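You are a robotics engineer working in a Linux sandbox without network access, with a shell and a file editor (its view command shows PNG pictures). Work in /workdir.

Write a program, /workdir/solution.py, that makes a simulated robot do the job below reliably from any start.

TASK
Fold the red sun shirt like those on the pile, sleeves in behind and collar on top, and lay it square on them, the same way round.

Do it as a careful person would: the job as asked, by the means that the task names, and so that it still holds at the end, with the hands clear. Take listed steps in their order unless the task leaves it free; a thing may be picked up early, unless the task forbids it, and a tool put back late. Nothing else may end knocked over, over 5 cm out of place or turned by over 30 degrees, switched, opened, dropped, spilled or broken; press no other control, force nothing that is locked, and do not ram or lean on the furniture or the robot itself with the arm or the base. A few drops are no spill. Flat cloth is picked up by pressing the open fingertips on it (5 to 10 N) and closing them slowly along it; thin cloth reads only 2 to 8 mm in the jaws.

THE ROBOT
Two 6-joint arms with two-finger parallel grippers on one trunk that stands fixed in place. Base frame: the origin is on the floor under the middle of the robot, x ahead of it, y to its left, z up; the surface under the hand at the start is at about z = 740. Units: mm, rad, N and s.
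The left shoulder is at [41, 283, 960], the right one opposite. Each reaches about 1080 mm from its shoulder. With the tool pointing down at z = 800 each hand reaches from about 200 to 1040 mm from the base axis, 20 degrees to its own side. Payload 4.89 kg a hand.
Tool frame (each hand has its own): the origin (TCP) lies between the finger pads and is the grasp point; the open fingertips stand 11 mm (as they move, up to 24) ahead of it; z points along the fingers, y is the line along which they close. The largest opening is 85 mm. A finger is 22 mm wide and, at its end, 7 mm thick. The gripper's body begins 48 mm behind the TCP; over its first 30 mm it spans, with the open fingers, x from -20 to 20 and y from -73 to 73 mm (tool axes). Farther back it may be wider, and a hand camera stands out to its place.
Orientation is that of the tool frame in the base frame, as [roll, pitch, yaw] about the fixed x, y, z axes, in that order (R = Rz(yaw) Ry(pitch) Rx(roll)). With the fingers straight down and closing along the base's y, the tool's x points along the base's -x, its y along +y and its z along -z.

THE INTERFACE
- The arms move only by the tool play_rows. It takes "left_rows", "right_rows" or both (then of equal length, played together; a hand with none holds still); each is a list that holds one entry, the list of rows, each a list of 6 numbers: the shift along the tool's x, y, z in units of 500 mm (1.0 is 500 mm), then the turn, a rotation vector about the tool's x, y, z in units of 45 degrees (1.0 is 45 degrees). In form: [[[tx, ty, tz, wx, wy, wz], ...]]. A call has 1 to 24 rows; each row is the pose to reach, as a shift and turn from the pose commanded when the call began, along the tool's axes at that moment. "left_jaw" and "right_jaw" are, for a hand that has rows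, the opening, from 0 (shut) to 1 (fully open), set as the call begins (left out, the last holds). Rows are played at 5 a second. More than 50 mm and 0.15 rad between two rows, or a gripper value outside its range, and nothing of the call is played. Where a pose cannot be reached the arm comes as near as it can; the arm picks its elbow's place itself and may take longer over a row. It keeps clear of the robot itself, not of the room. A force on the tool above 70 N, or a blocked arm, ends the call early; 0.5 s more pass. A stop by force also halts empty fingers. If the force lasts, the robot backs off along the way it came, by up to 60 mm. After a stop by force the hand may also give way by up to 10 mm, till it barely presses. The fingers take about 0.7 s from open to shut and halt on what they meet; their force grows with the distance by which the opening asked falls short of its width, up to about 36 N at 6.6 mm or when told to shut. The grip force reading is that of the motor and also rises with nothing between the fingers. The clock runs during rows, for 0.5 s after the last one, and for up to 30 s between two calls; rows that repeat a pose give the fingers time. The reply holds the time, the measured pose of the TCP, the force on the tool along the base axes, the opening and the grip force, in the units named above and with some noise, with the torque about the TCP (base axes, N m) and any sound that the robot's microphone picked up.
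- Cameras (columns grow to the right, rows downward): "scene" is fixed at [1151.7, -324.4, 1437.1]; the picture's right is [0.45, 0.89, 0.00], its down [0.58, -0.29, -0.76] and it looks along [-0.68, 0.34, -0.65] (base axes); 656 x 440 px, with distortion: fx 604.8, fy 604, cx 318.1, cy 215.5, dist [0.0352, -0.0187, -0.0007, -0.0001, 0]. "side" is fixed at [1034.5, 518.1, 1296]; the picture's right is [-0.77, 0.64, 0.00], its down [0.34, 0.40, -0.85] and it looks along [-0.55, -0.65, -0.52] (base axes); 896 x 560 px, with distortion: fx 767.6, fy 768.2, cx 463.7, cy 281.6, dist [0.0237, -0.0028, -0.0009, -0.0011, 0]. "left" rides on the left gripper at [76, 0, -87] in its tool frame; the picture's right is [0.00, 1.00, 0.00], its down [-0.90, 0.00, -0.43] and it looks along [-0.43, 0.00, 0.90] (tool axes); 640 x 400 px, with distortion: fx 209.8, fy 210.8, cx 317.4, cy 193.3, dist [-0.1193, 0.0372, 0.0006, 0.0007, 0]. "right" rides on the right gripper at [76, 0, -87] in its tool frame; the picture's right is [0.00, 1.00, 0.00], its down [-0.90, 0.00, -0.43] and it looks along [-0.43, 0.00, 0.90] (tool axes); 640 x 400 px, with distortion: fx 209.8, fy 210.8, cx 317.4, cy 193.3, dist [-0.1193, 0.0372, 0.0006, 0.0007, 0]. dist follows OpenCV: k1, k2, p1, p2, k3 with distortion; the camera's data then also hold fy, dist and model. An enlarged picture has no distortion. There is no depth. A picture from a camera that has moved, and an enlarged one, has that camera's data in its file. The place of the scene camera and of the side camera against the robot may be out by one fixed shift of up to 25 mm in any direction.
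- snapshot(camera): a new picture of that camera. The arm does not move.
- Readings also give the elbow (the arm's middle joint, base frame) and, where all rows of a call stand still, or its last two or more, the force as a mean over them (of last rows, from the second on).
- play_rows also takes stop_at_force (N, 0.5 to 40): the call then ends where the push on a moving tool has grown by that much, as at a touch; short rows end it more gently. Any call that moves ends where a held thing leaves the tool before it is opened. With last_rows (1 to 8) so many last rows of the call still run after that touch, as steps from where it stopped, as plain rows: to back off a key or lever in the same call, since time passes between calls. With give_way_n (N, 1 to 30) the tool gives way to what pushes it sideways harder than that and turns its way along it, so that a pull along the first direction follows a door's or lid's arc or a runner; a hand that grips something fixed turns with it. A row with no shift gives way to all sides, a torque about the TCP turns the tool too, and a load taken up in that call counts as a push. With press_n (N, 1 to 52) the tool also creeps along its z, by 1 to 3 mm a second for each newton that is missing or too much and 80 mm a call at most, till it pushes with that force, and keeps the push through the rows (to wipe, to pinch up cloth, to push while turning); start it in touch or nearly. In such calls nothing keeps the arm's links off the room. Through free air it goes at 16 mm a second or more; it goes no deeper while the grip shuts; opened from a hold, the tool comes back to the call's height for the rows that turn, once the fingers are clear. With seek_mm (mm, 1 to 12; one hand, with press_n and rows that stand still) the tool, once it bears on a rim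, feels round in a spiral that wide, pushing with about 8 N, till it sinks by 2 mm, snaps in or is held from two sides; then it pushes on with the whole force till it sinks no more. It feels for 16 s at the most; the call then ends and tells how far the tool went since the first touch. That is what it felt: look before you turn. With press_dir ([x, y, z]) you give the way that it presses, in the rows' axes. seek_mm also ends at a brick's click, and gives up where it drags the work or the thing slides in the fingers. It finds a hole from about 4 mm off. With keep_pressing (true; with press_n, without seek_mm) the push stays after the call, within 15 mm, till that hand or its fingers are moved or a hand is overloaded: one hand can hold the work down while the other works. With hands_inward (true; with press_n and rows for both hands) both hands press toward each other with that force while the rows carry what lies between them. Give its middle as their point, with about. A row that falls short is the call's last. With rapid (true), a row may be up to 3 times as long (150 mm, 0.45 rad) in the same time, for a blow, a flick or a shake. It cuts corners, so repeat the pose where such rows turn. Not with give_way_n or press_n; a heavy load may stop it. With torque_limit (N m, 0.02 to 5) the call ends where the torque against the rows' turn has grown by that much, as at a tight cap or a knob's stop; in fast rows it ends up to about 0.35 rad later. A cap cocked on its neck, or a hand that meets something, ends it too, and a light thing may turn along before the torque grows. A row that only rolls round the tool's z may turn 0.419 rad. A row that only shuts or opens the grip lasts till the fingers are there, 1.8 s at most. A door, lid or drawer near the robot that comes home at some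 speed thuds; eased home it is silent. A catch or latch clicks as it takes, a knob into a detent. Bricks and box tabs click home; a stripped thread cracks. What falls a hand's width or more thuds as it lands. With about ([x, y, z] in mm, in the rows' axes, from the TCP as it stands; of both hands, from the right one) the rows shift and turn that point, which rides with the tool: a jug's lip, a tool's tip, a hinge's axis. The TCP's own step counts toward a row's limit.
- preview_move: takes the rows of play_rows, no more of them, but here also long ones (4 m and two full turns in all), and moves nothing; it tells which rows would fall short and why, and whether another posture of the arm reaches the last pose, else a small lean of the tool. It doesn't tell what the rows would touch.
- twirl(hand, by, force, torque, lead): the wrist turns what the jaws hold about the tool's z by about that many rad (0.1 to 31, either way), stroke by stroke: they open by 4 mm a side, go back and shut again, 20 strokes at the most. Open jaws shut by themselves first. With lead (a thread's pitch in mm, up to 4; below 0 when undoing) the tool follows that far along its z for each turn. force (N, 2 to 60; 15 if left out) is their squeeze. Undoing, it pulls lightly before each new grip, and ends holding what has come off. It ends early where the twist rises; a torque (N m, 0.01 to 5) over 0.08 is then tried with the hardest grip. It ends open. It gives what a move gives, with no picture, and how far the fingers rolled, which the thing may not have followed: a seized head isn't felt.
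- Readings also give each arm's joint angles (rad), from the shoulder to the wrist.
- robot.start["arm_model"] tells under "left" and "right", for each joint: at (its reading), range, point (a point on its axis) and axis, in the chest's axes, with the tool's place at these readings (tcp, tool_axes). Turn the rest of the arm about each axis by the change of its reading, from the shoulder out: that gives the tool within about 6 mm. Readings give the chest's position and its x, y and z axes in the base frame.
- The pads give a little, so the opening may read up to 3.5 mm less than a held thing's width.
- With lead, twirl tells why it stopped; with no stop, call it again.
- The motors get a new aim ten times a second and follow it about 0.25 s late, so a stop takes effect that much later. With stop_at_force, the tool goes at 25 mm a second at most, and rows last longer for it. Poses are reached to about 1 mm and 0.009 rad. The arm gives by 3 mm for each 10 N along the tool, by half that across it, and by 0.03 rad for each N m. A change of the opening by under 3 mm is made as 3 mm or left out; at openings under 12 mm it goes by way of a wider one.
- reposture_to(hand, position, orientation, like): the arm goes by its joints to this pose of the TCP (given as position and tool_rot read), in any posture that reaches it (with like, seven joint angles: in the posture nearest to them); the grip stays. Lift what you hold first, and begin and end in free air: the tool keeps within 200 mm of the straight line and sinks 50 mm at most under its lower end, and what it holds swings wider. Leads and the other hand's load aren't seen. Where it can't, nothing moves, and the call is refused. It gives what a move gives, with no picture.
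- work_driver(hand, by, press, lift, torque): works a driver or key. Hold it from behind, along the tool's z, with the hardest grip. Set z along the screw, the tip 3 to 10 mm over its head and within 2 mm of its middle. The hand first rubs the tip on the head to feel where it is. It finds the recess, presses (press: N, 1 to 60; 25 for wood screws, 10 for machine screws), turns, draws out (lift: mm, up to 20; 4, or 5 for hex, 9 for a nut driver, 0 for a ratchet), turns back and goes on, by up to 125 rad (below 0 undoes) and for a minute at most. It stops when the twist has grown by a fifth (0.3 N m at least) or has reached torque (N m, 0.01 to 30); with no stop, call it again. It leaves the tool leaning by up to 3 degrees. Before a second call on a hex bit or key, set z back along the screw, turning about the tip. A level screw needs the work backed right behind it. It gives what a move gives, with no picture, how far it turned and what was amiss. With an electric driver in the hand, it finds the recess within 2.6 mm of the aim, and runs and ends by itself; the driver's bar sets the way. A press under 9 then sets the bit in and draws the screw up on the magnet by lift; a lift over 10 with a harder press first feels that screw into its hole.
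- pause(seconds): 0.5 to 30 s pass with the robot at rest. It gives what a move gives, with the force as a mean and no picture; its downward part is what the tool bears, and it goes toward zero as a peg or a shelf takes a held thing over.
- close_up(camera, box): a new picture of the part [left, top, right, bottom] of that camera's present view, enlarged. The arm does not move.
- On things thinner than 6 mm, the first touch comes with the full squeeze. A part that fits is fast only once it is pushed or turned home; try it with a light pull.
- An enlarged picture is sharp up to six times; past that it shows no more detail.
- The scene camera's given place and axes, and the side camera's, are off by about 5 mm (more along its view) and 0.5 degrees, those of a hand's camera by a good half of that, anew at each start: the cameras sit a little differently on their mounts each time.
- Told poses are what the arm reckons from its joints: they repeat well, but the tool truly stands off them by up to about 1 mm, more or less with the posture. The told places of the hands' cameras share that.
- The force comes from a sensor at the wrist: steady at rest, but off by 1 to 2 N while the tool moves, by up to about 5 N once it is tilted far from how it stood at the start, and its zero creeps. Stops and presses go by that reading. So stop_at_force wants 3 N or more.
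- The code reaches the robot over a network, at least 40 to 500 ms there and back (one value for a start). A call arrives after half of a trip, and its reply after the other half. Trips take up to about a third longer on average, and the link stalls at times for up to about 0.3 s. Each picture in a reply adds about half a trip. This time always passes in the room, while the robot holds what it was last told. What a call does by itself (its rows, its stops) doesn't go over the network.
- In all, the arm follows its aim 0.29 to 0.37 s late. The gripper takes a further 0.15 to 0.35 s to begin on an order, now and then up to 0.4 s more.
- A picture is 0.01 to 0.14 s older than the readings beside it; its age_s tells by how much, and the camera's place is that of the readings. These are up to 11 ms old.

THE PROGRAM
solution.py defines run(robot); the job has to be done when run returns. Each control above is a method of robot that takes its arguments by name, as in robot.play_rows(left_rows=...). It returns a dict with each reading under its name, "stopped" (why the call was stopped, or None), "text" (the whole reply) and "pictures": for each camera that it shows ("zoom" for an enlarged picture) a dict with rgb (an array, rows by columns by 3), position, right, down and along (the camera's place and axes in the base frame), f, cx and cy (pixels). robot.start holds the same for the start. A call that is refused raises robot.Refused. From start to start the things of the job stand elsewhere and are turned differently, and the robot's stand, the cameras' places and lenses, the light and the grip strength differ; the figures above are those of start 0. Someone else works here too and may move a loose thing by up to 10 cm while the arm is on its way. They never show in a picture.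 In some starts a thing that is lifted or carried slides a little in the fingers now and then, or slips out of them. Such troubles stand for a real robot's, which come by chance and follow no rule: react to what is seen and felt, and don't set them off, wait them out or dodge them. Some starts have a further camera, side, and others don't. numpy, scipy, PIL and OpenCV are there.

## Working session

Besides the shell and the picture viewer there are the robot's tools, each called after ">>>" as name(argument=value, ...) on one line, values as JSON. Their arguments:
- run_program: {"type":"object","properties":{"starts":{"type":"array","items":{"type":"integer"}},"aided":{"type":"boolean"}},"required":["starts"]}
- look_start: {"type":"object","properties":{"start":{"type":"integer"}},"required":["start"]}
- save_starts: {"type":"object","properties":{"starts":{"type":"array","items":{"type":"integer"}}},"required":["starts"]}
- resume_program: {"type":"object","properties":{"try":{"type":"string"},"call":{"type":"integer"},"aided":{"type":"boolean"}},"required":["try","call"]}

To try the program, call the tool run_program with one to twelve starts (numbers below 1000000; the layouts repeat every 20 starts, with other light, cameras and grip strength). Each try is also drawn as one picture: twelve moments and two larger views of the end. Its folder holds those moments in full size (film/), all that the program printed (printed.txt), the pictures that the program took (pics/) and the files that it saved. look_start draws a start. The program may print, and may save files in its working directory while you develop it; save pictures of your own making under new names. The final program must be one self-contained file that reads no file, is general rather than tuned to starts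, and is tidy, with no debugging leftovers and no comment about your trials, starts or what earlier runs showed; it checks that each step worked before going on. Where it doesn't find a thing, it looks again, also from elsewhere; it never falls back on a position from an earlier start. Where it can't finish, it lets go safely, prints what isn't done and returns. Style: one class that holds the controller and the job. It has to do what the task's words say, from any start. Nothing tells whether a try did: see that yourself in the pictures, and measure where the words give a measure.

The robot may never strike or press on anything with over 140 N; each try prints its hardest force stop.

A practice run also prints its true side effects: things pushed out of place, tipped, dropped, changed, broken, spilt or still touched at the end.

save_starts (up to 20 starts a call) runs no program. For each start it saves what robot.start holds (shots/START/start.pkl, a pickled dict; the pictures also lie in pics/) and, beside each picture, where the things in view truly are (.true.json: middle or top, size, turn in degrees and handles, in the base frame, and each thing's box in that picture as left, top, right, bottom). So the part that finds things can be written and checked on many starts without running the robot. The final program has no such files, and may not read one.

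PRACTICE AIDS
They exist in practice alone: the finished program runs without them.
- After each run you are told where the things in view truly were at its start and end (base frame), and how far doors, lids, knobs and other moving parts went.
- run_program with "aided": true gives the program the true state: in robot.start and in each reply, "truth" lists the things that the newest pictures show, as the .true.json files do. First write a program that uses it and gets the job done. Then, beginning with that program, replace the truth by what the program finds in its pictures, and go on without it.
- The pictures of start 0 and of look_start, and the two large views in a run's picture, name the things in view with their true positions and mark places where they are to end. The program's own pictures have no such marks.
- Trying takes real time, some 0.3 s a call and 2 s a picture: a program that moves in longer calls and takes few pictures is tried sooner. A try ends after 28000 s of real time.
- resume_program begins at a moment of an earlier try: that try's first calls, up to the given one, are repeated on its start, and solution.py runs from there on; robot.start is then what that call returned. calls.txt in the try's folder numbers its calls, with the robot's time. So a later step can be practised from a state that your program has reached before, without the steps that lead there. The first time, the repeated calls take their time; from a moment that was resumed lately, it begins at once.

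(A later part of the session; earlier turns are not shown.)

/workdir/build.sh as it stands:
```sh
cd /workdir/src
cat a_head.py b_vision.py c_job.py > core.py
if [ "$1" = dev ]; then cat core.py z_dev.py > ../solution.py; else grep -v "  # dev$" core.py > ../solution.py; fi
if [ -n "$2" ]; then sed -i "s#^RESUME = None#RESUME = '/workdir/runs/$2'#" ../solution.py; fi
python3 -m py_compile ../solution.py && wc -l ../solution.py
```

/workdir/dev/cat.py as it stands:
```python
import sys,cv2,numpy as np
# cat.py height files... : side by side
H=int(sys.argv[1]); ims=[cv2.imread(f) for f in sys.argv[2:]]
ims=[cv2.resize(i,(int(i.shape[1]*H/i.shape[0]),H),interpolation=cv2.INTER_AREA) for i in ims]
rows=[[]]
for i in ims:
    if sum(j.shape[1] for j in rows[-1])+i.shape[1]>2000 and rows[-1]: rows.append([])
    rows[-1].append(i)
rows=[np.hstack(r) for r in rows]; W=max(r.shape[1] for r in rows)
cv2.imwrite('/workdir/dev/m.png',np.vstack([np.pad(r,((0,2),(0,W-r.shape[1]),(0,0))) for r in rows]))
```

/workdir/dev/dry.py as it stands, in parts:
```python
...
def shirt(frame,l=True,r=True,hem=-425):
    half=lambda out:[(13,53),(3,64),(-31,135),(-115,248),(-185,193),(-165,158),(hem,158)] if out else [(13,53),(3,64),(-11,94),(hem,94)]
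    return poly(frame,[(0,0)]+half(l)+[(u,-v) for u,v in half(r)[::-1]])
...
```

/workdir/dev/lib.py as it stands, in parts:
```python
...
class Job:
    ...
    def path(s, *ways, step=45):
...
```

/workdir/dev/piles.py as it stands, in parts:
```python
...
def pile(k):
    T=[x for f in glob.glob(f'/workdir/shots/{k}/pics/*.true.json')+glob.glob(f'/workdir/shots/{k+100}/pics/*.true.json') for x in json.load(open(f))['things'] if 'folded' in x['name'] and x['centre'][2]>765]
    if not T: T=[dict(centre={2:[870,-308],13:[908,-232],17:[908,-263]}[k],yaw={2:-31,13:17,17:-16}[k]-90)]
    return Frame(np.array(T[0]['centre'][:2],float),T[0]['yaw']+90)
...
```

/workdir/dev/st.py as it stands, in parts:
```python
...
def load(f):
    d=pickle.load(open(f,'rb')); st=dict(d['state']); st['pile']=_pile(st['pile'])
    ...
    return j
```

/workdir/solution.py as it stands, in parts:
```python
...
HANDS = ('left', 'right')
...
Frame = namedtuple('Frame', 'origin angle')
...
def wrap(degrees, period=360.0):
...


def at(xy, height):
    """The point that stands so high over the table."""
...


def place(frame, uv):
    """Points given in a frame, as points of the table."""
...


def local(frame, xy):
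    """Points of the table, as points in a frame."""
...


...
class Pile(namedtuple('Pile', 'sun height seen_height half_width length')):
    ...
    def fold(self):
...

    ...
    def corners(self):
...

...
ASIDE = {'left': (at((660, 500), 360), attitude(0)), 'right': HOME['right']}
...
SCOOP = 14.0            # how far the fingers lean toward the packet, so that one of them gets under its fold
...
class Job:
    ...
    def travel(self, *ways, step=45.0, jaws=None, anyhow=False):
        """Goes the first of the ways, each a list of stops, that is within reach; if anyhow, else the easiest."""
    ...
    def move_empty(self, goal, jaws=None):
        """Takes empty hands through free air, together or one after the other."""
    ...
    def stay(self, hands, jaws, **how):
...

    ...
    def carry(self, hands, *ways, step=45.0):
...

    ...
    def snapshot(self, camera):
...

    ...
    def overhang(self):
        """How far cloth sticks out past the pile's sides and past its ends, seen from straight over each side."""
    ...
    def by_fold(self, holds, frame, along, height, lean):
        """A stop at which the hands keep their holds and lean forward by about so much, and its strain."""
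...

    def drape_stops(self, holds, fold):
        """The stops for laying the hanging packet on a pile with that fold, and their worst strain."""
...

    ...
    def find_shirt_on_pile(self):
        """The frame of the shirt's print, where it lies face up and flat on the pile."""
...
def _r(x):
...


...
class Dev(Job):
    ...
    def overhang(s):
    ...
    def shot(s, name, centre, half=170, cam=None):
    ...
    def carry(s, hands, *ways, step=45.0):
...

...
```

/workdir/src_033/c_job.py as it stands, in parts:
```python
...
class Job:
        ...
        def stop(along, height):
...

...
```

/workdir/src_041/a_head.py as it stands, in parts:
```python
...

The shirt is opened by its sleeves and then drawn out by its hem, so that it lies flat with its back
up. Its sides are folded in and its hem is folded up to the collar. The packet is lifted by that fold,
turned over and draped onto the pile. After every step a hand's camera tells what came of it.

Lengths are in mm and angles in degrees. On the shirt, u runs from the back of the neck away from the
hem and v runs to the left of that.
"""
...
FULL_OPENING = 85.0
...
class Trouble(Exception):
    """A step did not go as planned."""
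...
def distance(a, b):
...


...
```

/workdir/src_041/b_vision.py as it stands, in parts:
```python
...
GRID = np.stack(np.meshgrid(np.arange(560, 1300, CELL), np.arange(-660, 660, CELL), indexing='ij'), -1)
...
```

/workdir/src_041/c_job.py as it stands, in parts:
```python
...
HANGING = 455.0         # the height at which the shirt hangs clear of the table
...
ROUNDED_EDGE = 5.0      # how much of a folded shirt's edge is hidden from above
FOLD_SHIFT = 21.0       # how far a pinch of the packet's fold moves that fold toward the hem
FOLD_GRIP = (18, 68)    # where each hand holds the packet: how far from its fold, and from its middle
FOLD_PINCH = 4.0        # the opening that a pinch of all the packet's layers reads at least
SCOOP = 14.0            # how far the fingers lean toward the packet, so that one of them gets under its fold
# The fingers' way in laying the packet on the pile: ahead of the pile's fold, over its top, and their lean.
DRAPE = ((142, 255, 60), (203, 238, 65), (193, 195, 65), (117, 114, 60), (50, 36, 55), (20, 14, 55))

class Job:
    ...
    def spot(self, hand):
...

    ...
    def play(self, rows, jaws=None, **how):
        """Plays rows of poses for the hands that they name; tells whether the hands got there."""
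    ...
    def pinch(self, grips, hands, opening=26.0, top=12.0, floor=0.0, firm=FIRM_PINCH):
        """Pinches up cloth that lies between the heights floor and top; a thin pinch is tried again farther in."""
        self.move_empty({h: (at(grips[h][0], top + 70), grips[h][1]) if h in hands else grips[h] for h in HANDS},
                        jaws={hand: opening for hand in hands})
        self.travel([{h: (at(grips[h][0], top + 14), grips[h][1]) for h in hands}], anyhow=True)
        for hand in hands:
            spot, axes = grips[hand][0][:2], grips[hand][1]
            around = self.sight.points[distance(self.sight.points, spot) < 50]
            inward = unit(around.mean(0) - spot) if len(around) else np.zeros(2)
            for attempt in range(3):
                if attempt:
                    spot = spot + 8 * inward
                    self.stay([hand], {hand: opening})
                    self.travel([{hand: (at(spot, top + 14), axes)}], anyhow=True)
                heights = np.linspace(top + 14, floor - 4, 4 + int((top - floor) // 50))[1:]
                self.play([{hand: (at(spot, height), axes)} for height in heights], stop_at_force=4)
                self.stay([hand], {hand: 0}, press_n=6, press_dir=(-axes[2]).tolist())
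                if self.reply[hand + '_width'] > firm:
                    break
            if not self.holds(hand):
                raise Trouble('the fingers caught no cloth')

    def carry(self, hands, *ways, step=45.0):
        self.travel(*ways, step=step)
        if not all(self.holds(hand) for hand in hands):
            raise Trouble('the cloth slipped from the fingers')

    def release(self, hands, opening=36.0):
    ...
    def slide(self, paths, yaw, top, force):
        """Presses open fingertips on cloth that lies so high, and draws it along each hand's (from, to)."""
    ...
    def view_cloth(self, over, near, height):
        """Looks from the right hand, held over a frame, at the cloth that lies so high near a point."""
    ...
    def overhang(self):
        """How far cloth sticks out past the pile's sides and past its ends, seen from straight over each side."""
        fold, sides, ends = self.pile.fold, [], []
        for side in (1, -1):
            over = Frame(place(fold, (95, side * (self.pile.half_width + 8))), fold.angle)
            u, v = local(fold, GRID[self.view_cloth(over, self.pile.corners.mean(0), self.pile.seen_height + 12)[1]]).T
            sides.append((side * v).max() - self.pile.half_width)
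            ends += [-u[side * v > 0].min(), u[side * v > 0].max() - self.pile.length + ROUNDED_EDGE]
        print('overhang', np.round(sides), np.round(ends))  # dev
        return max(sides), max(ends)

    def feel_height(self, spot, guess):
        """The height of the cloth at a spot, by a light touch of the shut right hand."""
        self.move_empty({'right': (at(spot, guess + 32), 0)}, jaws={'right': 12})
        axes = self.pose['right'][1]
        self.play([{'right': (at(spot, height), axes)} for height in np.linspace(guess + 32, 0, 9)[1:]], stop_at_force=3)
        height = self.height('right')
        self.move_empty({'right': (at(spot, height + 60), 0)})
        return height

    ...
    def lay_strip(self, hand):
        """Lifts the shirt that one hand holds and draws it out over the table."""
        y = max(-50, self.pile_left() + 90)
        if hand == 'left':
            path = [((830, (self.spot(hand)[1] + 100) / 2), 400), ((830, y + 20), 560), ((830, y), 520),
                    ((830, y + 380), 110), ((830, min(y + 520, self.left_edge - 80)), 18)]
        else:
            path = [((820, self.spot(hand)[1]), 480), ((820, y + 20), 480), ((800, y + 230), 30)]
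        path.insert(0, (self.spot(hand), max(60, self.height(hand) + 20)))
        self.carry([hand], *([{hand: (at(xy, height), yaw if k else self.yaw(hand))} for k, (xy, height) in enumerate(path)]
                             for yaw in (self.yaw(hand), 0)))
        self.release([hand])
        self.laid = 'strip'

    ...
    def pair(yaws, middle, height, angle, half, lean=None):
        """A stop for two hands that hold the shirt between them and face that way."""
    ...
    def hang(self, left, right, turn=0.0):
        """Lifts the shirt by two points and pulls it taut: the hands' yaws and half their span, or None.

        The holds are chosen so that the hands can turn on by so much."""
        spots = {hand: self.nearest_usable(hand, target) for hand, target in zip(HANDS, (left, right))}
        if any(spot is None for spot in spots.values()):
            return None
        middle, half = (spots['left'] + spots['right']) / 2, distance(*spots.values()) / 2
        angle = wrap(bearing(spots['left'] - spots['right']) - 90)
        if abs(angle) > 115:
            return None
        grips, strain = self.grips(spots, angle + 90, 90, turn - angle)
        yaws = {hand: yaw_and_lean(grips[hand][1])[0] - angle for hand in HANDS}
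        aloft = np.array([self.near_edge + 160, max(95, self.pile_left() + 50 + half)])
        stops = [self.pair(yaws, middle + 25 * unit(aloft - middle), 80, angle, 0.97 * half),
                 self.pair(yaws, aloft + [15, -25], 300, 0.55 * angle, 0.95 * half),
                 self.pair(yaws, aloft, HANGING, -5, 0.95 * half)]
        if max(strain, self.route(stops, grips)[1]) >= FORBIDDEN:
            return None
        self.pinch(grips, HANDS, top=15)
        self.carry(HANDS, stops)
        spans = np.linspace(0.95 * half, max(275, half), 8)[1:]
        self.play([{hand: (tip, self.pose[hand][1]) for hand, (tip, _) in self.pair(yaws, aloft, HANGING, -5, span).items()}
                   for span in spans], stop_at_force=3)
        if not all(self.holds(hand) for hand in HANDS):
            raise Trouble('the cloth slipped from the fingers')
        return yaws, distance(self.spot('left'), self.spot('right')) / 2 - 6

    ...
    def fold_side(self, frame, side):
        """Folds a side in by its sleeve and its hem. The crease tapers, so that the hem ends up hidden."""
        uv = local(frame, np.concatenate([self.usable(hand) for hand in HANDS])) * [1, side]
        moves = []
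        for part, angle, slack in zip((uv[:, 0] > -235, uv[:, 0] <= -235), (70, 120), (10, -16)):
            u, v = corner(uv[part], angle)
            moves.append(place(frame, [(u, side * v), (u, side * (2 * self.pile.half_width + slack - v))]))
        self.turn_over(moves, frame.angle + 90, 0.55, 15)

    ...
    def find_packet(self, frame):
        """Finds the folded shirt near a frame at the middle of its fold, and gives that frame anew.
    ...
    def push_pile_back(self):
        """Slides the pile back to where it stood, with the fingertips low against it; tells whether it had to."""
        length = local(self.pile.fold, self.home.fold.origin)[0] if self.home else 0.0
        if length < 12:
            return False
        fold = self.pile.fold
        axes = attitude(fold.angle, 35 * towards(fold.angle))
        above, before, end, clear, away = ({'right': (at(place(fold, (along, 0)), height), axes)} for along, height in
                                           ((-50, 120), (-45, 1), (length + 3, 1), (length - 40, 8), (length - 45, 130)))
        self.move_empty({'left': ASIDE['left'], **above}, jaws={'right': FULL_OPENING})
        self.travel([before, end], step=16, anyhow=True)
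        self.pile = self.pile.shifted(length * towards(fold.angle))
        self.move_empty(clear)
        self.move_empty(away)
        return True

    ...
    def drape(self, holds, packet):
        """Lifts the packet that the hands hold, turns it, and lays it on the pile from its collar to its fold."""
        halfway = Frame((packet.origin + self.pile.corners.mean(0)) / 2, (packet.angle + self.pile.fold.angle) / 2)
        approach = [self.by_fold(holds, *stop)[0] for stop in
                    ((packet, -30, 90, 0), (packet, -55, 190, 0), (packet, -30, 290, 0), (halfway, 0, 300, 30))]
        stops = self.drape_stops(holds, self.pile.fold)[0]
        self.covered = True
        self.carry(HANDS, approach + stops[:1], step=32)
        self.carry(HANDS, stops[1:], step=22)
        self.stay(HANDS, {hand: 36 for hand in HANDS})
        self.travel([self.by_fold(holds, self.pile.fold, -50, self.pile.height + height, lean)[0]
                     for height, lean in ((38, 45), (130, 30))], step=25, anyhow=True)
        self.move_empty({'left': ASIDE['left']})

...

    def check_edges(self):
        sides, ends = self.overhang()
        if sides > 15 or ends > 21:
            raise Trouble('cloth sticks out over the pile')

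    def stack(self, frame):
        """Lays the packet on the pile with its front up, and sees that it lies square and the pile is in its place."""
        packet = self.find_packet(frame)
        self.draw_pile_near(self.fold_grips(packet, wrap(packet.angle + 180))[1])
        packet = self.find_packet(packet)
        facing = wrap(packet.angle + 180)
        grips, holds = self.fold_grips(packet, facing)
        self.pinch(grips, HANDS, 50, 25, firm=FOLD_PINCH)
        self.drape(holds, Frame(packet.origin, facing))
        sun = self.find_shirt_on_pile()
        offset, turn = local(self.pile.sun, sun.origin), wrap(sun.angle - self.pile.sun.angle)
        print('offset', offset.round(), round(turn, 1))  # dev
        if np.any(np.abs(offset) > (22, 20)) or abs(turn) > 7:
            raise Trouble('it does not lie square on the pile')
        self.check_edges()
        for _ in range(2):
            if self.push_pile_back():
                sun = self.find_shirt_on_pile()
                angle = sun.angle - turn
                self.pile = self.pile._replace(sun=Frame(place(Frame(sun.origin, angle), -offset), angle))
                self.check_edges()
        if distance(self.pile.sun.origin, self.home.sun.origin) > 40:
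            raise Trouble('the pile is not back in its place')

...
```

```bash
cd /workdir; cat > dev/exp_j.py <<'E'

V = dict(ahead=0, last=20, split=False)
def _work(s):
    global DRAPE
    DRAPE = tuple((u + V['ahead'], h, l) for u, h, l in DRAPE[:4]) + ((V['last'] + 30, 36, 55), (V['last'], 14, 55))
    s.home = s.pile
    packet = Frame(np.array([742., 144.]), 90.9)
    facing = wrap(packet.angle + 180)
    frame = Frame(place(packet, (18, 0)), facing)
    unturn = Rotation.from_euler('zy', (-facing, -SCOOP), degrees=True).as_matrix()
    holds = {h: (local(frame, s.pose[h][0][:2]), unturn @ s.pose[h][1]) for h in HANDS}
    packet = Frame(packet.origin, facing)
    def tell(name):
        s.shot(name, at(s.pile.corners.mean(0), 90), 150)
        s.snapshot('scene')
        t = getattr(s, 'truth', None)
        if t: print('TELL', name, 'neck', _r(local(s.pile.fold, np.array(t['neck'][:2]))), t['neck'][2], 'middle', _r(local(s.pile.fold, np.array(t['middle'][:2]))),
              'hem', [_r(local(s.pile.fold, np.array(c[:2]))) for c in t['own_corners'][:2]], 'pile', [_r(o['middle']) for o in s.others.values() if 'shirt' in o['name']])
    halfway = Frame((packet.origin + s.pile.corners.mean(0)) / 2, (packet.angle + s.pile.fold.angle) / 2)
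    approach = [s.by_fold(holds, *stop)[0] for stop in ((packet, -30, 90, 0), (packet, -55, 190, 0), (packet, -30, 290, 0), (halfway, 0, 300, 30))]
    stops, strain = s.drape_stops(holds, s.pile.fold); print('strain', strain)
    s.carry(HANDS, approach + stops[:1], step=32.01)
    s.carry(HANDS, stops[1:4], step=22); tell('mid')
    s.carry(HANDS, stops[4:], step=22); tell('down')
    s.stay(HANDS, {hand: 36 for hand in HANDS}); tell('open')
    s.travel([s.by_fold(holds, s.pile.fold, -50, s.pile.height + height, lean)[0] for height, lean in ((38, 45), (130, 30))], step=25, anyhow=True)
    tell('away')
    s.move_empty({'left': ASIDE['left']})
    sun = s.find_shirt_on_pile(); print('offset', local(s.pile.sun, sun.origin).round(), wrap(sun.angle - s.pile.sun.angle)); s.overhang()
Dev.run = _work
E
python3 -c "
import json;print([ (t['name'],list(t)) for t in json.load(open('$(ls shots/0/pics/*scene*.true.json)'))] if isinstance(json.load(open('$(ls shots/0/pics/*scene*.true.json)')),list) else json.load(open('$(ls shots/0/pics/*scene*.true.json)')))" | cut -c1-600
bash build.sh dev 041_start215/st06.pkl; cat dev/exp_j.py >> solution.py
```

```text
{'time_s': 0.0, 'things': [{'name': 'red sun shirt', 'centre': [822.0, 9.0, 766.0], 'corners': [[856.0, 119.0, 748.0], [711.0, 44.0, 745.0], [760.0, -70.0, 771.0], [921.0, -82.0, 748.0]], 'top_z': 813.0, 'own_corners': [[840.0, 1.0, 741.0], [806.0, 60.0, 741.0], [784.0, 96.0, 745.0], [888.0, -64.0, 741.0]], 'lies_open': 0.24, 'neck': [822.0, 124.0, 741.0], 'box': [355, 333, 513, 446]}, {'name': 'folded sun shirt', 'centre': [832.0, -353.0, 771.0], 'size': [189.0, 229.0, 21.0], 'yaw': -72.0, 'tilt': 0, 'foot_top_z': [761.0, 782.0], 'box': [128, 423, 196, 446]}, {'name': 'folded sun shirt', 'cen
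1456 ../solution.py
```

```bash
cd /workdir; sed -i "s/t\['middle'\]/t['centre']/; s/o\['middle'\]/o['centre']/" dev/exp_j.py; bash build.sh dev 041_start215/st06.pkl; cat dev/exp_j.py >> solution.py
```

```text
1456 ../solution.py
```

>>> resume_program(try="041_start215", call=108, aided=true)

```text
start 215: the program ran to its end; ended at 282 s after 27 calls; force stops 0; side effects: none; picture: runs/042_start215/film.png
truly, at the start (base frame, mm): red sun shirt middle [822.0, 9.0, 766.0], its own corners (two of the hem, then the upper outer ends) [[840.0, 1.0, 741.0], [806.0, 60.0, 741.0], [784.0, 96.0, 745.0], [888.0, -64.0, 741.0]], the middle of its top edge [822.0, 124.0, 741.0], 24% lying open; folded sun shirt middle [874.0, -269.0, 771.0], turned -86.0 degrees; folded sun shirt middle [887.0, -274.0, 750.0], turned -89.0 degrees
truly, at the end (base frame, mm): red sun shirt middle [847.0, -268.0, 795.0], its own corners (two of the hem, then the upper outer ends) [[953.0, -226.0, 790.0], [951.0, -281.0, 787.0], [874.0, -323.0, 797.0], [861.0, -229.0, 798.0]], the middle of its top edge [951.0, -261.0, 795.0], 24% lying open; folded sun shirt middle [867.0, -269.0, 771.0], turned -86.0 degrees; folded sun shirt middle [881.0, -274.0, 750.0], turned -89.0 degrees
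```

```bash
cd /workdir; grep -v "^    play" runs/042_start215/log.txt | cut -c1-220;  python3 dev/cat.py 400 runs/042_start215/s0*.png
```

```text
strain 337.87091104804483
TELL mid neck [219, 1] 784.0 middle [144, 2] hem [[201, 34], [194, -23]] pile [[887, -274, 750]]
TELL down neck [195, -1] 796.0 middle [91, 2] hem [[200, 34], [193, -22]] pile [[887, -274, 750]]
TELL open neck [194, 0] 793.0 middle [90, 2] hem [[198, 34], [192, -20]] pile [[886, -274, 750]]
TELL away neck [189, 0] 795.0 middle [84, 1] hem [[193, 35], [187, -20]] pile [[881, -274, 750]]
STACK ([820, -275], np.float64(2.4), 70.5) call 23
offset [-16.  -4.] -2.2155758167664885
overhang [-4.  8.] [ 15. -18.  19. -17.]
TRUTH {'name': 'red sun shirt', 'centre': [847.0, -268.0, 795.0], 'corners': [[941.0, -174.0, 789.0], [753.0, -194.0, 803.0], [755.0, -356.0, 794.0], [952.0, -341.0, 802.0]], 'top_z': 816.0, 'own_corners': [[953.0, -226.
OTHERS [{'name': 'folded sun shirt', 'centre': [881.0, -274.0, 750.0], 'size': [189.0, 229.0, 21.0], 'yaw': -89.0, 'tilt': 0, 'foot_top_z': [738.0, 762.0]}]
END t 281.7 edges 630.5 569.25
```

View /workdir/dev/m.png

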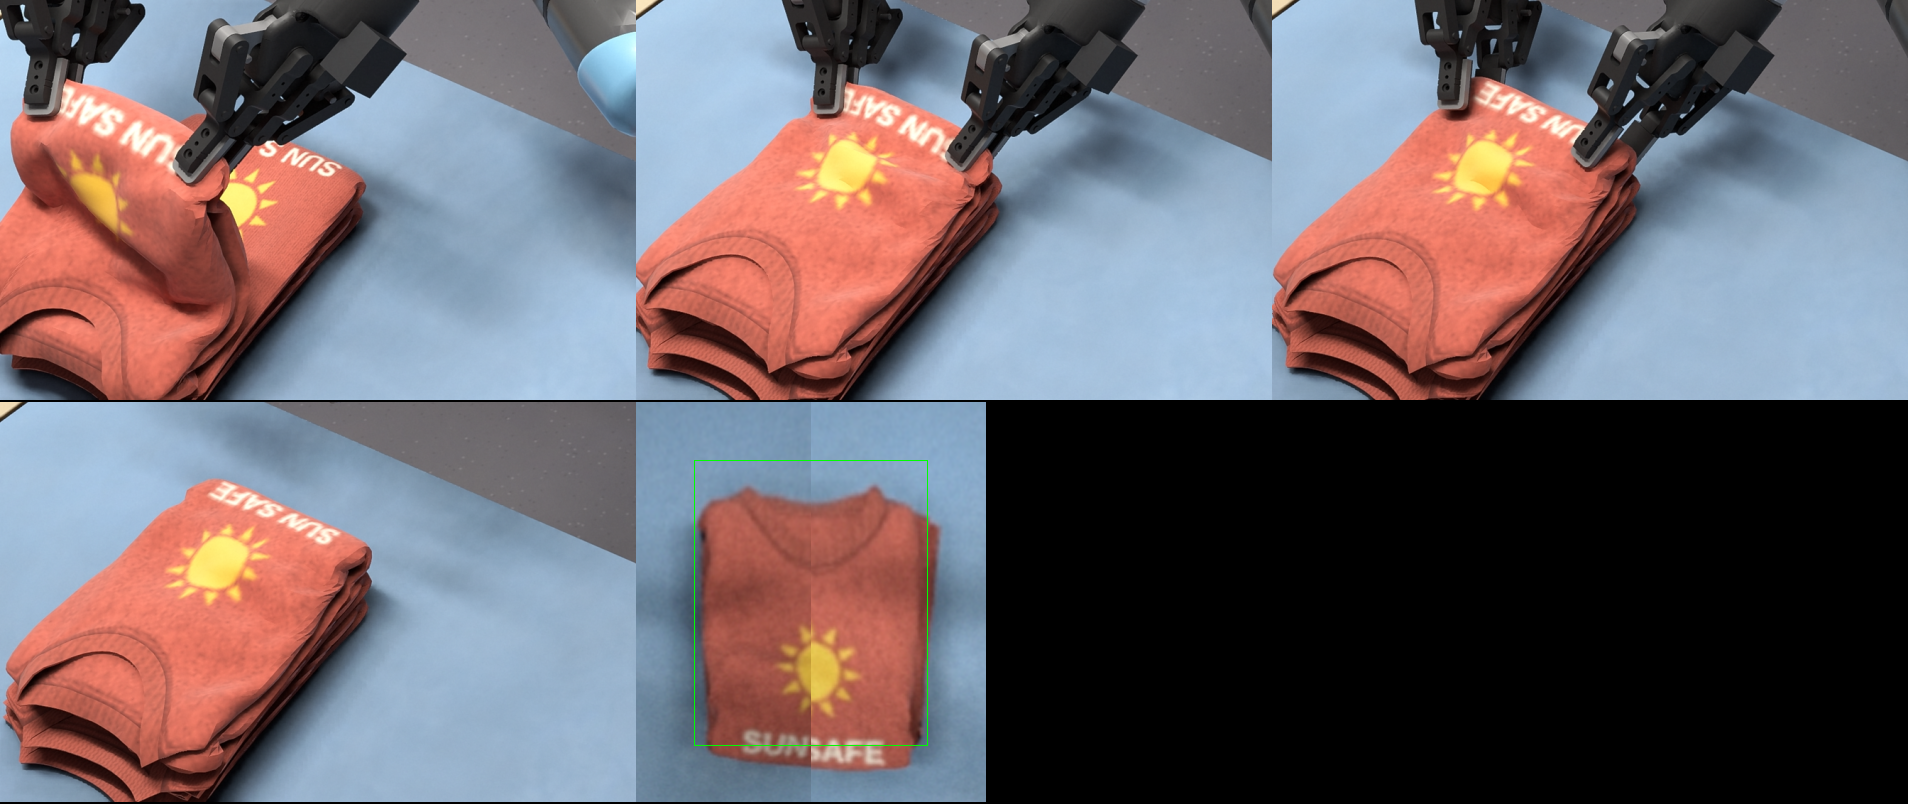

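```bash
cd /workdir; sed -i "s/^V = .*/V = dict(ahead=0, last=34, high=20, opening=26)/; s/((V\['last'\] + 30, 36, 55), (V\['last'\], 14, 55))/((V['last'] + 24, 44, 55), (V['last'], V['high'], 55))/; s/{hand: 36 for hand in HANDS}); tell/{hand: V['opening'] for hand in HANDS}); tell/; s/; tell('mid')//" dev/exp_j.py; bash build.sh dev 041_start215/st06.pkl; cat dev/exp_j.py >> solution.py
```

```text
1456 ../solution.py
```

>>> resume_program(try="041_start215", call=108, aided=true)

```text
start 215: the program ran to its end; ended at 282 s after 24 calls; force stops 0; side effects: none; picture: runs/043_start215/film.png
truly, at the start (base frame, mm): red sun shirt middle [822.0, 9.0, 766.0], its own corners (two of the hem, then the upper outer ends) [[840.0, 1.0, 741.0], [806.0, 60.0, 741.0], [784.0, 96.0, 745.0], [888.0, -64.0, 741.0]], the middle of its top edge [822.0, 124.0, 741.0], 24% lying open; folded sun shirt middle [874.0, -269.0, 771.0], turned -86.0 degrees; folded sun shirt middle [887.0, -274.0, 750.0], turned -89.0 degrees
truly, at the end (base frame, mm): red sun shirt middle [865.0, -266.0, 796.0], its own corners (two of the hem, then the upper outer ends) [[962.0, -226.0, 786.0], [964.0, -283.0, 785.0], [895.0, -323.0, 799.0], [880.0, -227.0, 798.0]], the middle of its top edge [967.0, -258.0, 794.0], 24% lying open; folded sun shirt middle [874.0, -269.0, 771.0], turned -86.0 degrees; folded sun shirt middle [887.0, -274.0, 750.0], turned -89.0 degrees
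```

```bash
cd /workdir; grep -v "^    play" runs/043_start215/log.txt | cut -c1-260;  python3 dev/cat.py 400 runs/043_start215/s0*.png
```

```text
strain 337.87091104804483
TELL down neck [205, 1] 795.0 middle [103, 2] hem [[202, 34], [200, -23]] pile [[887, -274, 750]]
TELL open neck [205, 2] 794.0 middle [103, 2] hem [[202, 34], [200, -22]] pile [[887, -274, 750]]
TELL away neck [205, 2] 794.0 middle [102, 2] hem [[202, 34], [200, -23]] pile [[887, -274, 750]]
STACK ([838, -274], np.float64(1.5), 72.5) call 20
offset [ 3. -4.] -3.0359772916793872
overhang [-5.  9.] [-1. -3.  0. -5.]
TRUTH {'name': 'red sun shirt', 'centre': [865.0, -266.0, 796.0], 'corners': [[964.0, -182.0, 790.0], [771.0, -193.0, 804.0], [773.0, -354.0, 795.0], [969.0, -339.0, 799.0]], 'top_z': 817.0, 'own_corners': [[962.0, -226.0, 786.0], [964.0, -283.0, 785.0], [895.
OTHERS [{'name': 'folded sun shirt', 'centre': [887.0, -274.0, 750.0], 'size': [189.0, 229.0, 21.0], 'yaw': -89.0, 'tilt': 0, 'foot_top_z': [738.0, 762.0]}]
END t 281.4 edges 630.5 569.25
```

View /workdir/dev/m.png

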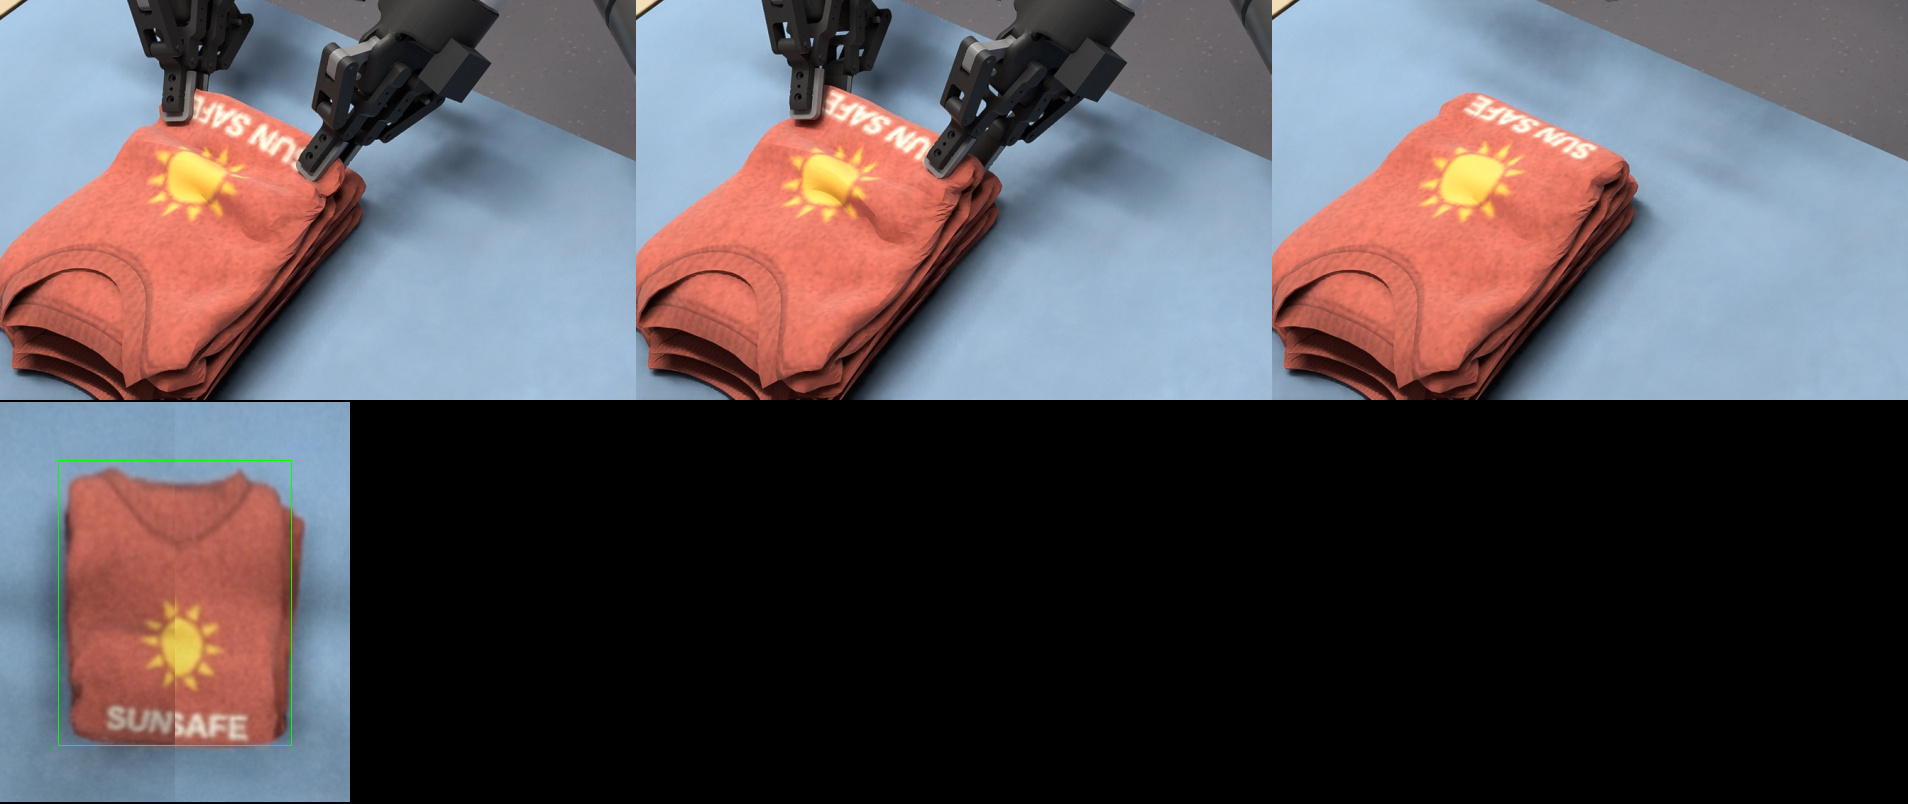

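```bash
cd /workdir; ls runs/041_start204/film; for k in 200 201 202 203 204 208 209 211 215 216 217 218; do echo $k $(grep ^made runs/041_start$k/log.txt | tail -2 | python3 -c "
import sys,json
for l in sys.stdin:
    a=json.loads(l[l.index('['):]); print(l.split()[1], a[1],a[4],a[8],a[12],a[17],end=' | ')") $(grep -A7 "^packet" runs/041_start$k/log.txt | grep press_n | tail -2 | grep -o "w[0-9.]* ") $(grep -c "cuff_in True" runs/041_start$k/log.txt); done
```

```text
00_0s.png
01_18s.png
02_36s.png
03_62s.png
04_85s.png
05_104s.png
06_134s.png
07_163s.png
08_193s.png
09_227s.png
10_269s.png
11_317s.png
200 1 89 90 91 91 88 | -1 97 94 91 89 84 | w1 w7.9 w1 w7.2 0
201 1 82 84 85 83 81 | -1 83 80 81 83 80 | w7.1 w6.5 0
202 1 88 90 88 81 74 | -1 79 77 79 80 80 | w7.8 w7.8 0
203 1 75 77 79 87 85 | -1 92 90 88 84 77 | w6.7 w6.7 0
204 1 94 94 86 75 65 | -1 88 84 85 82 82 | w7.2 w7.2 0
208 1 90 88 85 79 70 | -1 76 75 78 78 76 | w10 w8.1 w10 w7.8 0
209 1 83 86 83 78 69 | -1 82 81 84 85 83 | w7.9 w7.9 0
211 1 88 88 86 81 72 | -1 78 76 78 79 77 | w0 w6.4 w0 w7.6 0
215 1 83 84 88 88 89 | -1 84 85 86 86 80 | w1 w9.5 w1 w7.6 0
216 1 85 84 82 78 66 | -1 84 82 82 83 81 | w1 w6.8 w1 w7.3 0
217 1 99 99 97 91 92 | -1 82 84 86 87 85 | w7.7 w8.3 0
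218 1 97 92 90 85 84 | -1 85 85 84 86 85 | w8.1 w8.1 0
```

View /workdir/runs/041_start204/film.png

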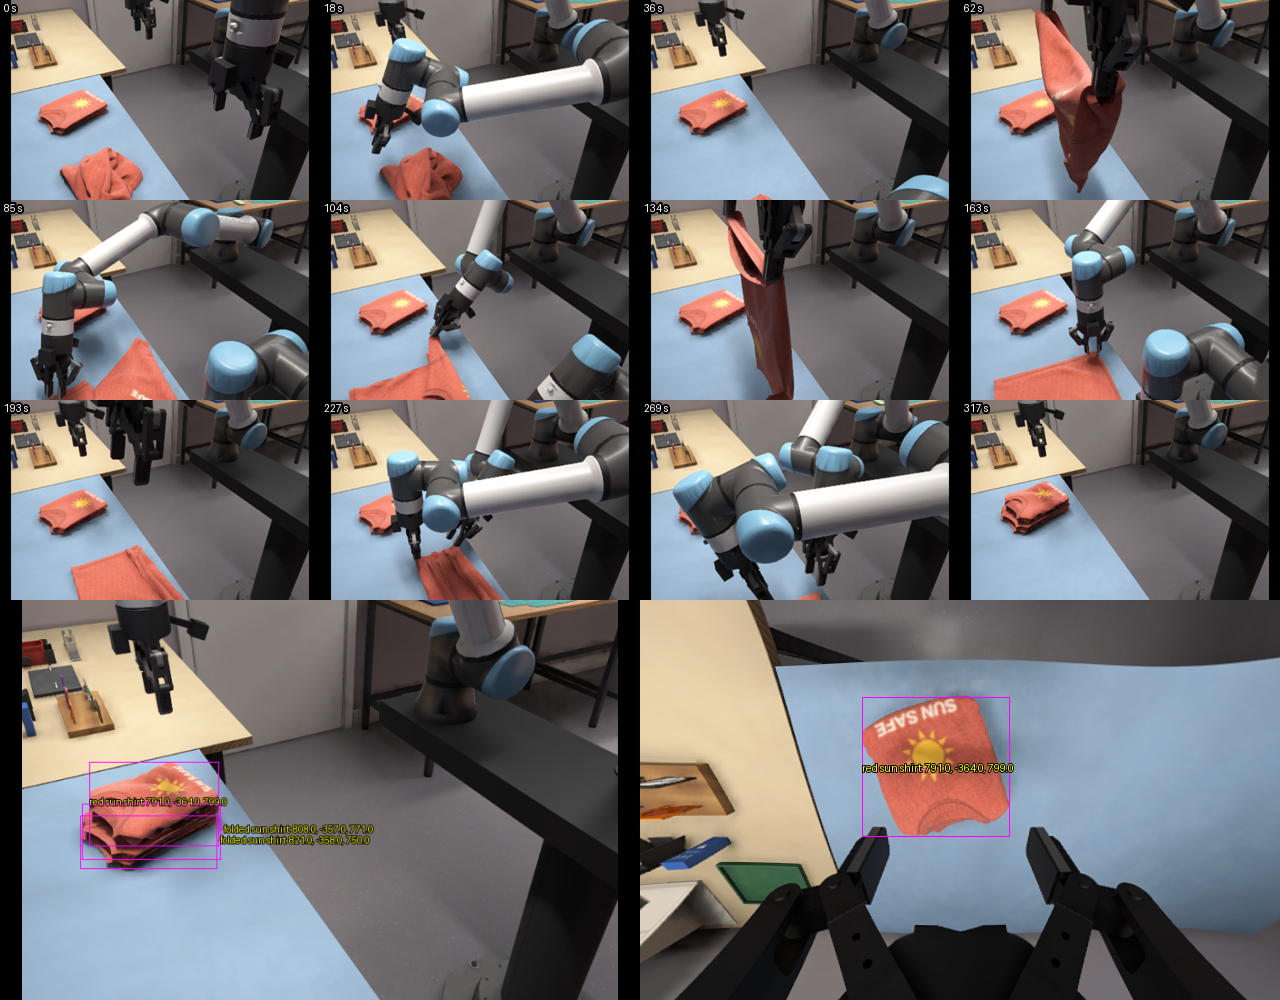

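```bash
cd /workdir; cat > dev/sub.py <<'E'
def sub(f, pairs):
    s=open(f).read()
    for a,b in pairs:
        assert s.count(a)==1,(a,s.count(a))
        s=s.replace(a,b)
    open(f,'w').write(s)
E
python3 - <<'E'
import sys; sys.path.insert(0,'dev')
from sub import sub
sub('src/c_job.py',[
("(50, 36, 55), (20, 14, 55))","(57, 44, 55), (33, 20, 55))"),
("FOLD_GRIP = (18, 68) ","FOLD_GRIP = (18, 65) "),
("(70, 120), (10, -16))","(70, 120), (18, -8))"),
("self.stay(HANDS, {hand: 36 for hand in HANDS})","self.stay(HANDS, {hand: 26 for hand in HANDS})"),
('''        """How far cloth sticks out past the pile's sides and past its ends, seen from straight over each side."""
        fold, sides, ends = self.pile.fold, [], []
        for side in (1, -1):
            over = Frame(place(fold, (95, side * (self.pile.half_width + 8))), fold.angle)
            u, v = local(fold, GRID[self.view_cloth(over, self.pile.corners.mean(0), self.pile.seen_height + 12)[1]]).T
            sides.append((side * v).max() - self.pile.half_width)
            ends += [-u[side * v > 0].min(), u[side * v > 0].max() - self.pile.length + ROUNDED_EDGE]
        print('overhang', np.round(sides), np.round(ends))  # dev
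        return max(sides), max(ends)
''','''        """How far cloth sticks out past the side, the fold and the collar of each half of the pile's top shirt."""
        pile, halves = self.pile, []
        for side in (1, -1):
            over = Frame(place(pile.fold, (95, side * (pile.half_width + 8))), pile.fold.angle)
            uv = local(pile.fold, GRID[self.view_cloth(over, pile.corners.mean(0), pile.seen_height + 12)[1]])
            u, v = (uv[side * uv[:, 1] > 0] * [1, side]).T
            halves.append((v.max(initial=0) - pile.half_width, -u.min(initial=0), u.max(initial=0) - pile.length))
        print('overhang', np.round(halves).tolist())  # dev
        return np.array(halves)
'''),
('''    def check_edges(self):
        sides, ends = self.overhang()
        if sides > 15 or ends > 21:
''','''    def check_edges(self, allowed):
        if np.any(self.overhang() > allowed):
'''),
('''        packet = self.find_packet(packet)
        facing''','''        allowed = np.maximum(OVERHANG, self.overhang() + 4)
        packet = self.find_packet(packet)
        facing'''),
('''(22, 20)) or abs(turn) > 7:
            raise Trouble('it does not lie square on the pile')
        self.check_edges()
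''','''OFFSET) or abs(turn) > 7:
            raise Trouble('it does not lie square on the pile')
        self.check_edges(allowed)
'''),
('''                self.check_edges()
''','''                self.check_edges(allowed + 6)
'''),
("SCOOP = 14.0 ","OFFSET = (18, 14)       # how far the shirt's sun may lie from the pile's, along it and across it\n"
 "OVERHANG = (12, 16, 12)     # how far the shirt may stick out past the pile's side, fold and collar\nSCOOP = 14.0 "),
('''        self.play([{'right': (at(spot, height), axes)} for height in np.linspace(guess + 32, 0, 9)[1:]], stop_at_force=3)
        height = self.height('right')
        self.move_empty({'right': (at(spot, height + 60), 0)})
''','''        heights = np.linspace(guess + 32, 0, 9)[1:]
        self.play([{'right': (at(spot, height), axes)} for height in heights], stop_at_force=3)
        height = self.height('right')
        self.move_empty({'right': (at(spot, height + 60), 0)})
        self.stay(['right'], {'right': FULL_OPENING})
'''),
('''            around = self.sight.points[distance(self.sight.points, spot) < 50]
''','''            around = self.sight.points[distance(self.sight.points, spot) < 50] if self.sight else []
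'''),
])
E
bash build.sh; awk 'length>120{print FILENAME": "FNR": "$0}' src/[abc]_*.py
```

```text
1276 ../solution.py
src/c_job.py: 422:         self.carry([hand], *([{hand: (at(xy, height), yaw if k else self.yaw(hand))} for k, (xy, height) in enumerate(path)]
src/c_job.py: 471:         self.play([{hand: (tip, self.pose[hand][1]) for hand, (tip, _) in self.pair(yaws, aloft, HANGING, -5, span).items()}
src/c_job.py: 632:         self.slide({hand: (place(frame, uv), place(goal, uv)) for hand, uv in zip(HANDS, ((-80, 66), (-350, 58)))}, 0, 6, 5)
src/c_job.py: 679:         print('packet', round(length), round(width), frame.origin.round(), round(frame.angle, 1), round(len(u) * CELL ** 2 / (length * width), 2))  # dev
src/c_job.py: 735:                                            ((-50, 120), (-45, 1), (length + 3, 1), (length - 40, 8), (length - 45, 130)))
```

```bash
cd /workdir; python3 - <<'E'
import sys; sys.path.insert(0,'dev')
from sub import sub
sub('src/c_job.py',[
('''        path.insert(0, (self.spot(hand), max(60, self.height(hand) + 20)))
        self.carry([hand], *([{hand: (at(xy, height), yaw if k else self.yaw(hand))} for k, (xy, height) in enumerate(path)]
                             for yaw in (self.yaw(hand), 0)))
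''','''        lift = {hand: (at(self.spot(hand), max(60, self.height(hand) + 20)), self.yaw(hand))}
        ways = [[lift] + [{hand: (at(xy, height), yaw)} for xy, height in path] for yaw in (self.yaw(hand), 0)]
        self.carry([hand], *ways)
'''),
('''        spans = np.linspace(0.95 * half, max(275, half), 8)[1:]
        self.play([{hand: (tip, self.pose[hand][1]) for hand, (tip, _) in self.pair(yaws, aloft, HANGING, -5, span).items()}
                   for span in spans], stop_at_force=3)
        if not all(self.holds(hand) for hand in HANDS):
            raise Trouble('the cloth slipped from the fingers')
''','''        wider = [self.pair(yaws, aloft, HANGING, -5, span) for span in np.linspace(0.95 * half, max(275, half), 8)[1:]]
        self.play([{hand: (stop[hand][0], self.pose[hand][1]) for hand in HANDS} for stop in wider], stop_at_force=3)
        self.check_hold(HANDS)
'''),
('''    def carry(self, hands, *ways, step=45.0):
        self.travel(*ways, step=step)
        if not all(self.holds(hand) for hand in hands):
            raise Trouble('the cloth slipped from the fingers')
''','''    def check_hold(self, hands):
        if not all(self.holds(hand) for hand in hands):
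            raise Trouble('the cloth slipped from the fingers')

    def carry(self, hands, *ways, step=45.0):
        self.travel(*ways, step=step)
        self.check_hold(hands)
'''),
('''        self.slide({hand: (place(frame, uv), place(goal, uv)) for hand, uv in zip(HANDS, ((-80, 66), (-350, 58)))}, 0, 6, 5)
''','''        paths = {hand: (place(frame, uv), place(goal, uv)) for hand, uv in zip(HANDS, ((-80, 66), (-350, 58)))}
        self.slide(paths, yaw=0, top=6, force=5)
'''),
('''        above, before, end, clear, away = ({'right': (at(place(fold, (along, 0)), height), axes)} for along, height in
                                           ((-50, 120), (-45, 1), (length + 3, 1), (length - 40, 8), (length - 45, 130)))
''','''        path = (-50, 120), (-45, 1), (length + 3, 1), (length - 40, 8), (length - 45, 130)
        above, before, end, clear, away = ({'right': (at(place(fold, (u, 0)), height), axes)} for u, height in path)
'''),
])
sub('src/a_head.py',[
('''The shirt is opened by its sleeves and then drawn out by its hem, so that it lies flat with its back
up. Its sides are folded in and its hem is folded up to the collar. The packet is lifted by that fold,
turned over and draped onto the pile. After every step a hand's camera tells what came of it.
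''','''The shirt is opened by its sleeves and then drawn out by its hem, so that it lies flat with its back
up. Its sides are folded in and its hem is folded up to the collar. The packet is lifted by that fold,
turned over and draped onto the pile. A pile that both hands can't reach is slid nearer for this, and
is then pushed back. The hands' cameras tell what came of each step; if one failed, or the shirt does
not end up square on the pile, it is spread out and folded anew.
'''),
])
E
bash build.sh dev; awk 'length>120{print FILENAME": "FNR": "$0}' src/[abc]_*.py | grep -v "# dev"; cd dev; sed -i 's/-197)/-205)/' dry.py; for k in 0 1; do python3 dry.py $(seq $k 2 19) > /tmp/dry$k.txt & done; wait; cat /tmp/dry[01].txt | sed -E 's/ lean \[[^]]*\]//g; s/packet[^\n]*//' | grep -E "left|TROUBLE|rows|alt|Error" | tr '\n' ' ' | sed -E 's/overhang \[\[[^]]*\], \[[^]]*\]\]//g; s/(cpu [0-9]+)/\1\n/g' | cut -c1-200; python3 dry.py -v -v 10 | grep fold_grips
```

```text
1464 ../solution.py
0 left -228 TrueTrue  minx 684 minx 684 rows 788 cpu 5
 2 left -169 TrueTrue  minx 734 minx 734 rows 817 cpu 5
 4 left -231 TrueTrue  minx 677 minx 677 rows 755 cpu 5
 6 left -191 TrueTrue  minx 733 minx 733 rows 745 cpu 5
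 8 left -119   alt lay_sideways 948 1True  alt lay_sideways 948 1True  minx 665 minx 665 rows 766 cpu 10
 10 left -163 TrueTrue  minx 781 minx 781 rows 816 cpu 5
 12 left -127 True  alt lay_sideways 948 1True  minx 712 minx 712 rows 805 cpu 7
 14 left -130 TrueTrue  minx 672 minx 672 rows 742 cpu 5
 16 left -178 TrueTrue  minx 788 minx 788 rows 821 cpu 5
 18 left -210 TrueTrue  minx 700 minx 700 rows 823 cpu 5
 1 left -207 TrueTrue  minx 713 minx 713 rows 742 cpu 5
 3 left -155 TrueTrue  minx 747 minx 747 rows 734 cpu 5
 5 left -172 TrueTrue  minx 725 minx 725 rows 808 cpu 5
 7 left -219 TrueTrue  minx 690 minx 690 rows 818 cpu 5
 9 left -131 TrueTrue  minx 706 minx 706 rows 739 cpu 5
 11 left -175 TrueTrue  minx 701 minx 701 rows 762 cpu 5
 13 left -111   alt lay_sideways 948 1True  alt lay_sideways 948 2True  minx 771 minx 771 rows 748 cpu 10
 15 left -167 TrueTrue  minx 753 minx 753 rows 738 cpu 4
 17 left -140 TrueTrue  minx 771 minx 771 rows 808 cpu 5
 19 left -107   alt lay_sideways 948 1True  alt lay_sideways 948 2True  minx 745 minx 745 rows 814 cpu 10
 
   grips fold_grips [('l', [792.0, 156.0], 0, 24), ('r', [678.0, 156.0], 0, 24)] 4 minx 781
   grips fold_grips [('l', [792.0, 156.0], 0, 24), ('r', [678.0, 156.0], 0, 24)] 4
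```

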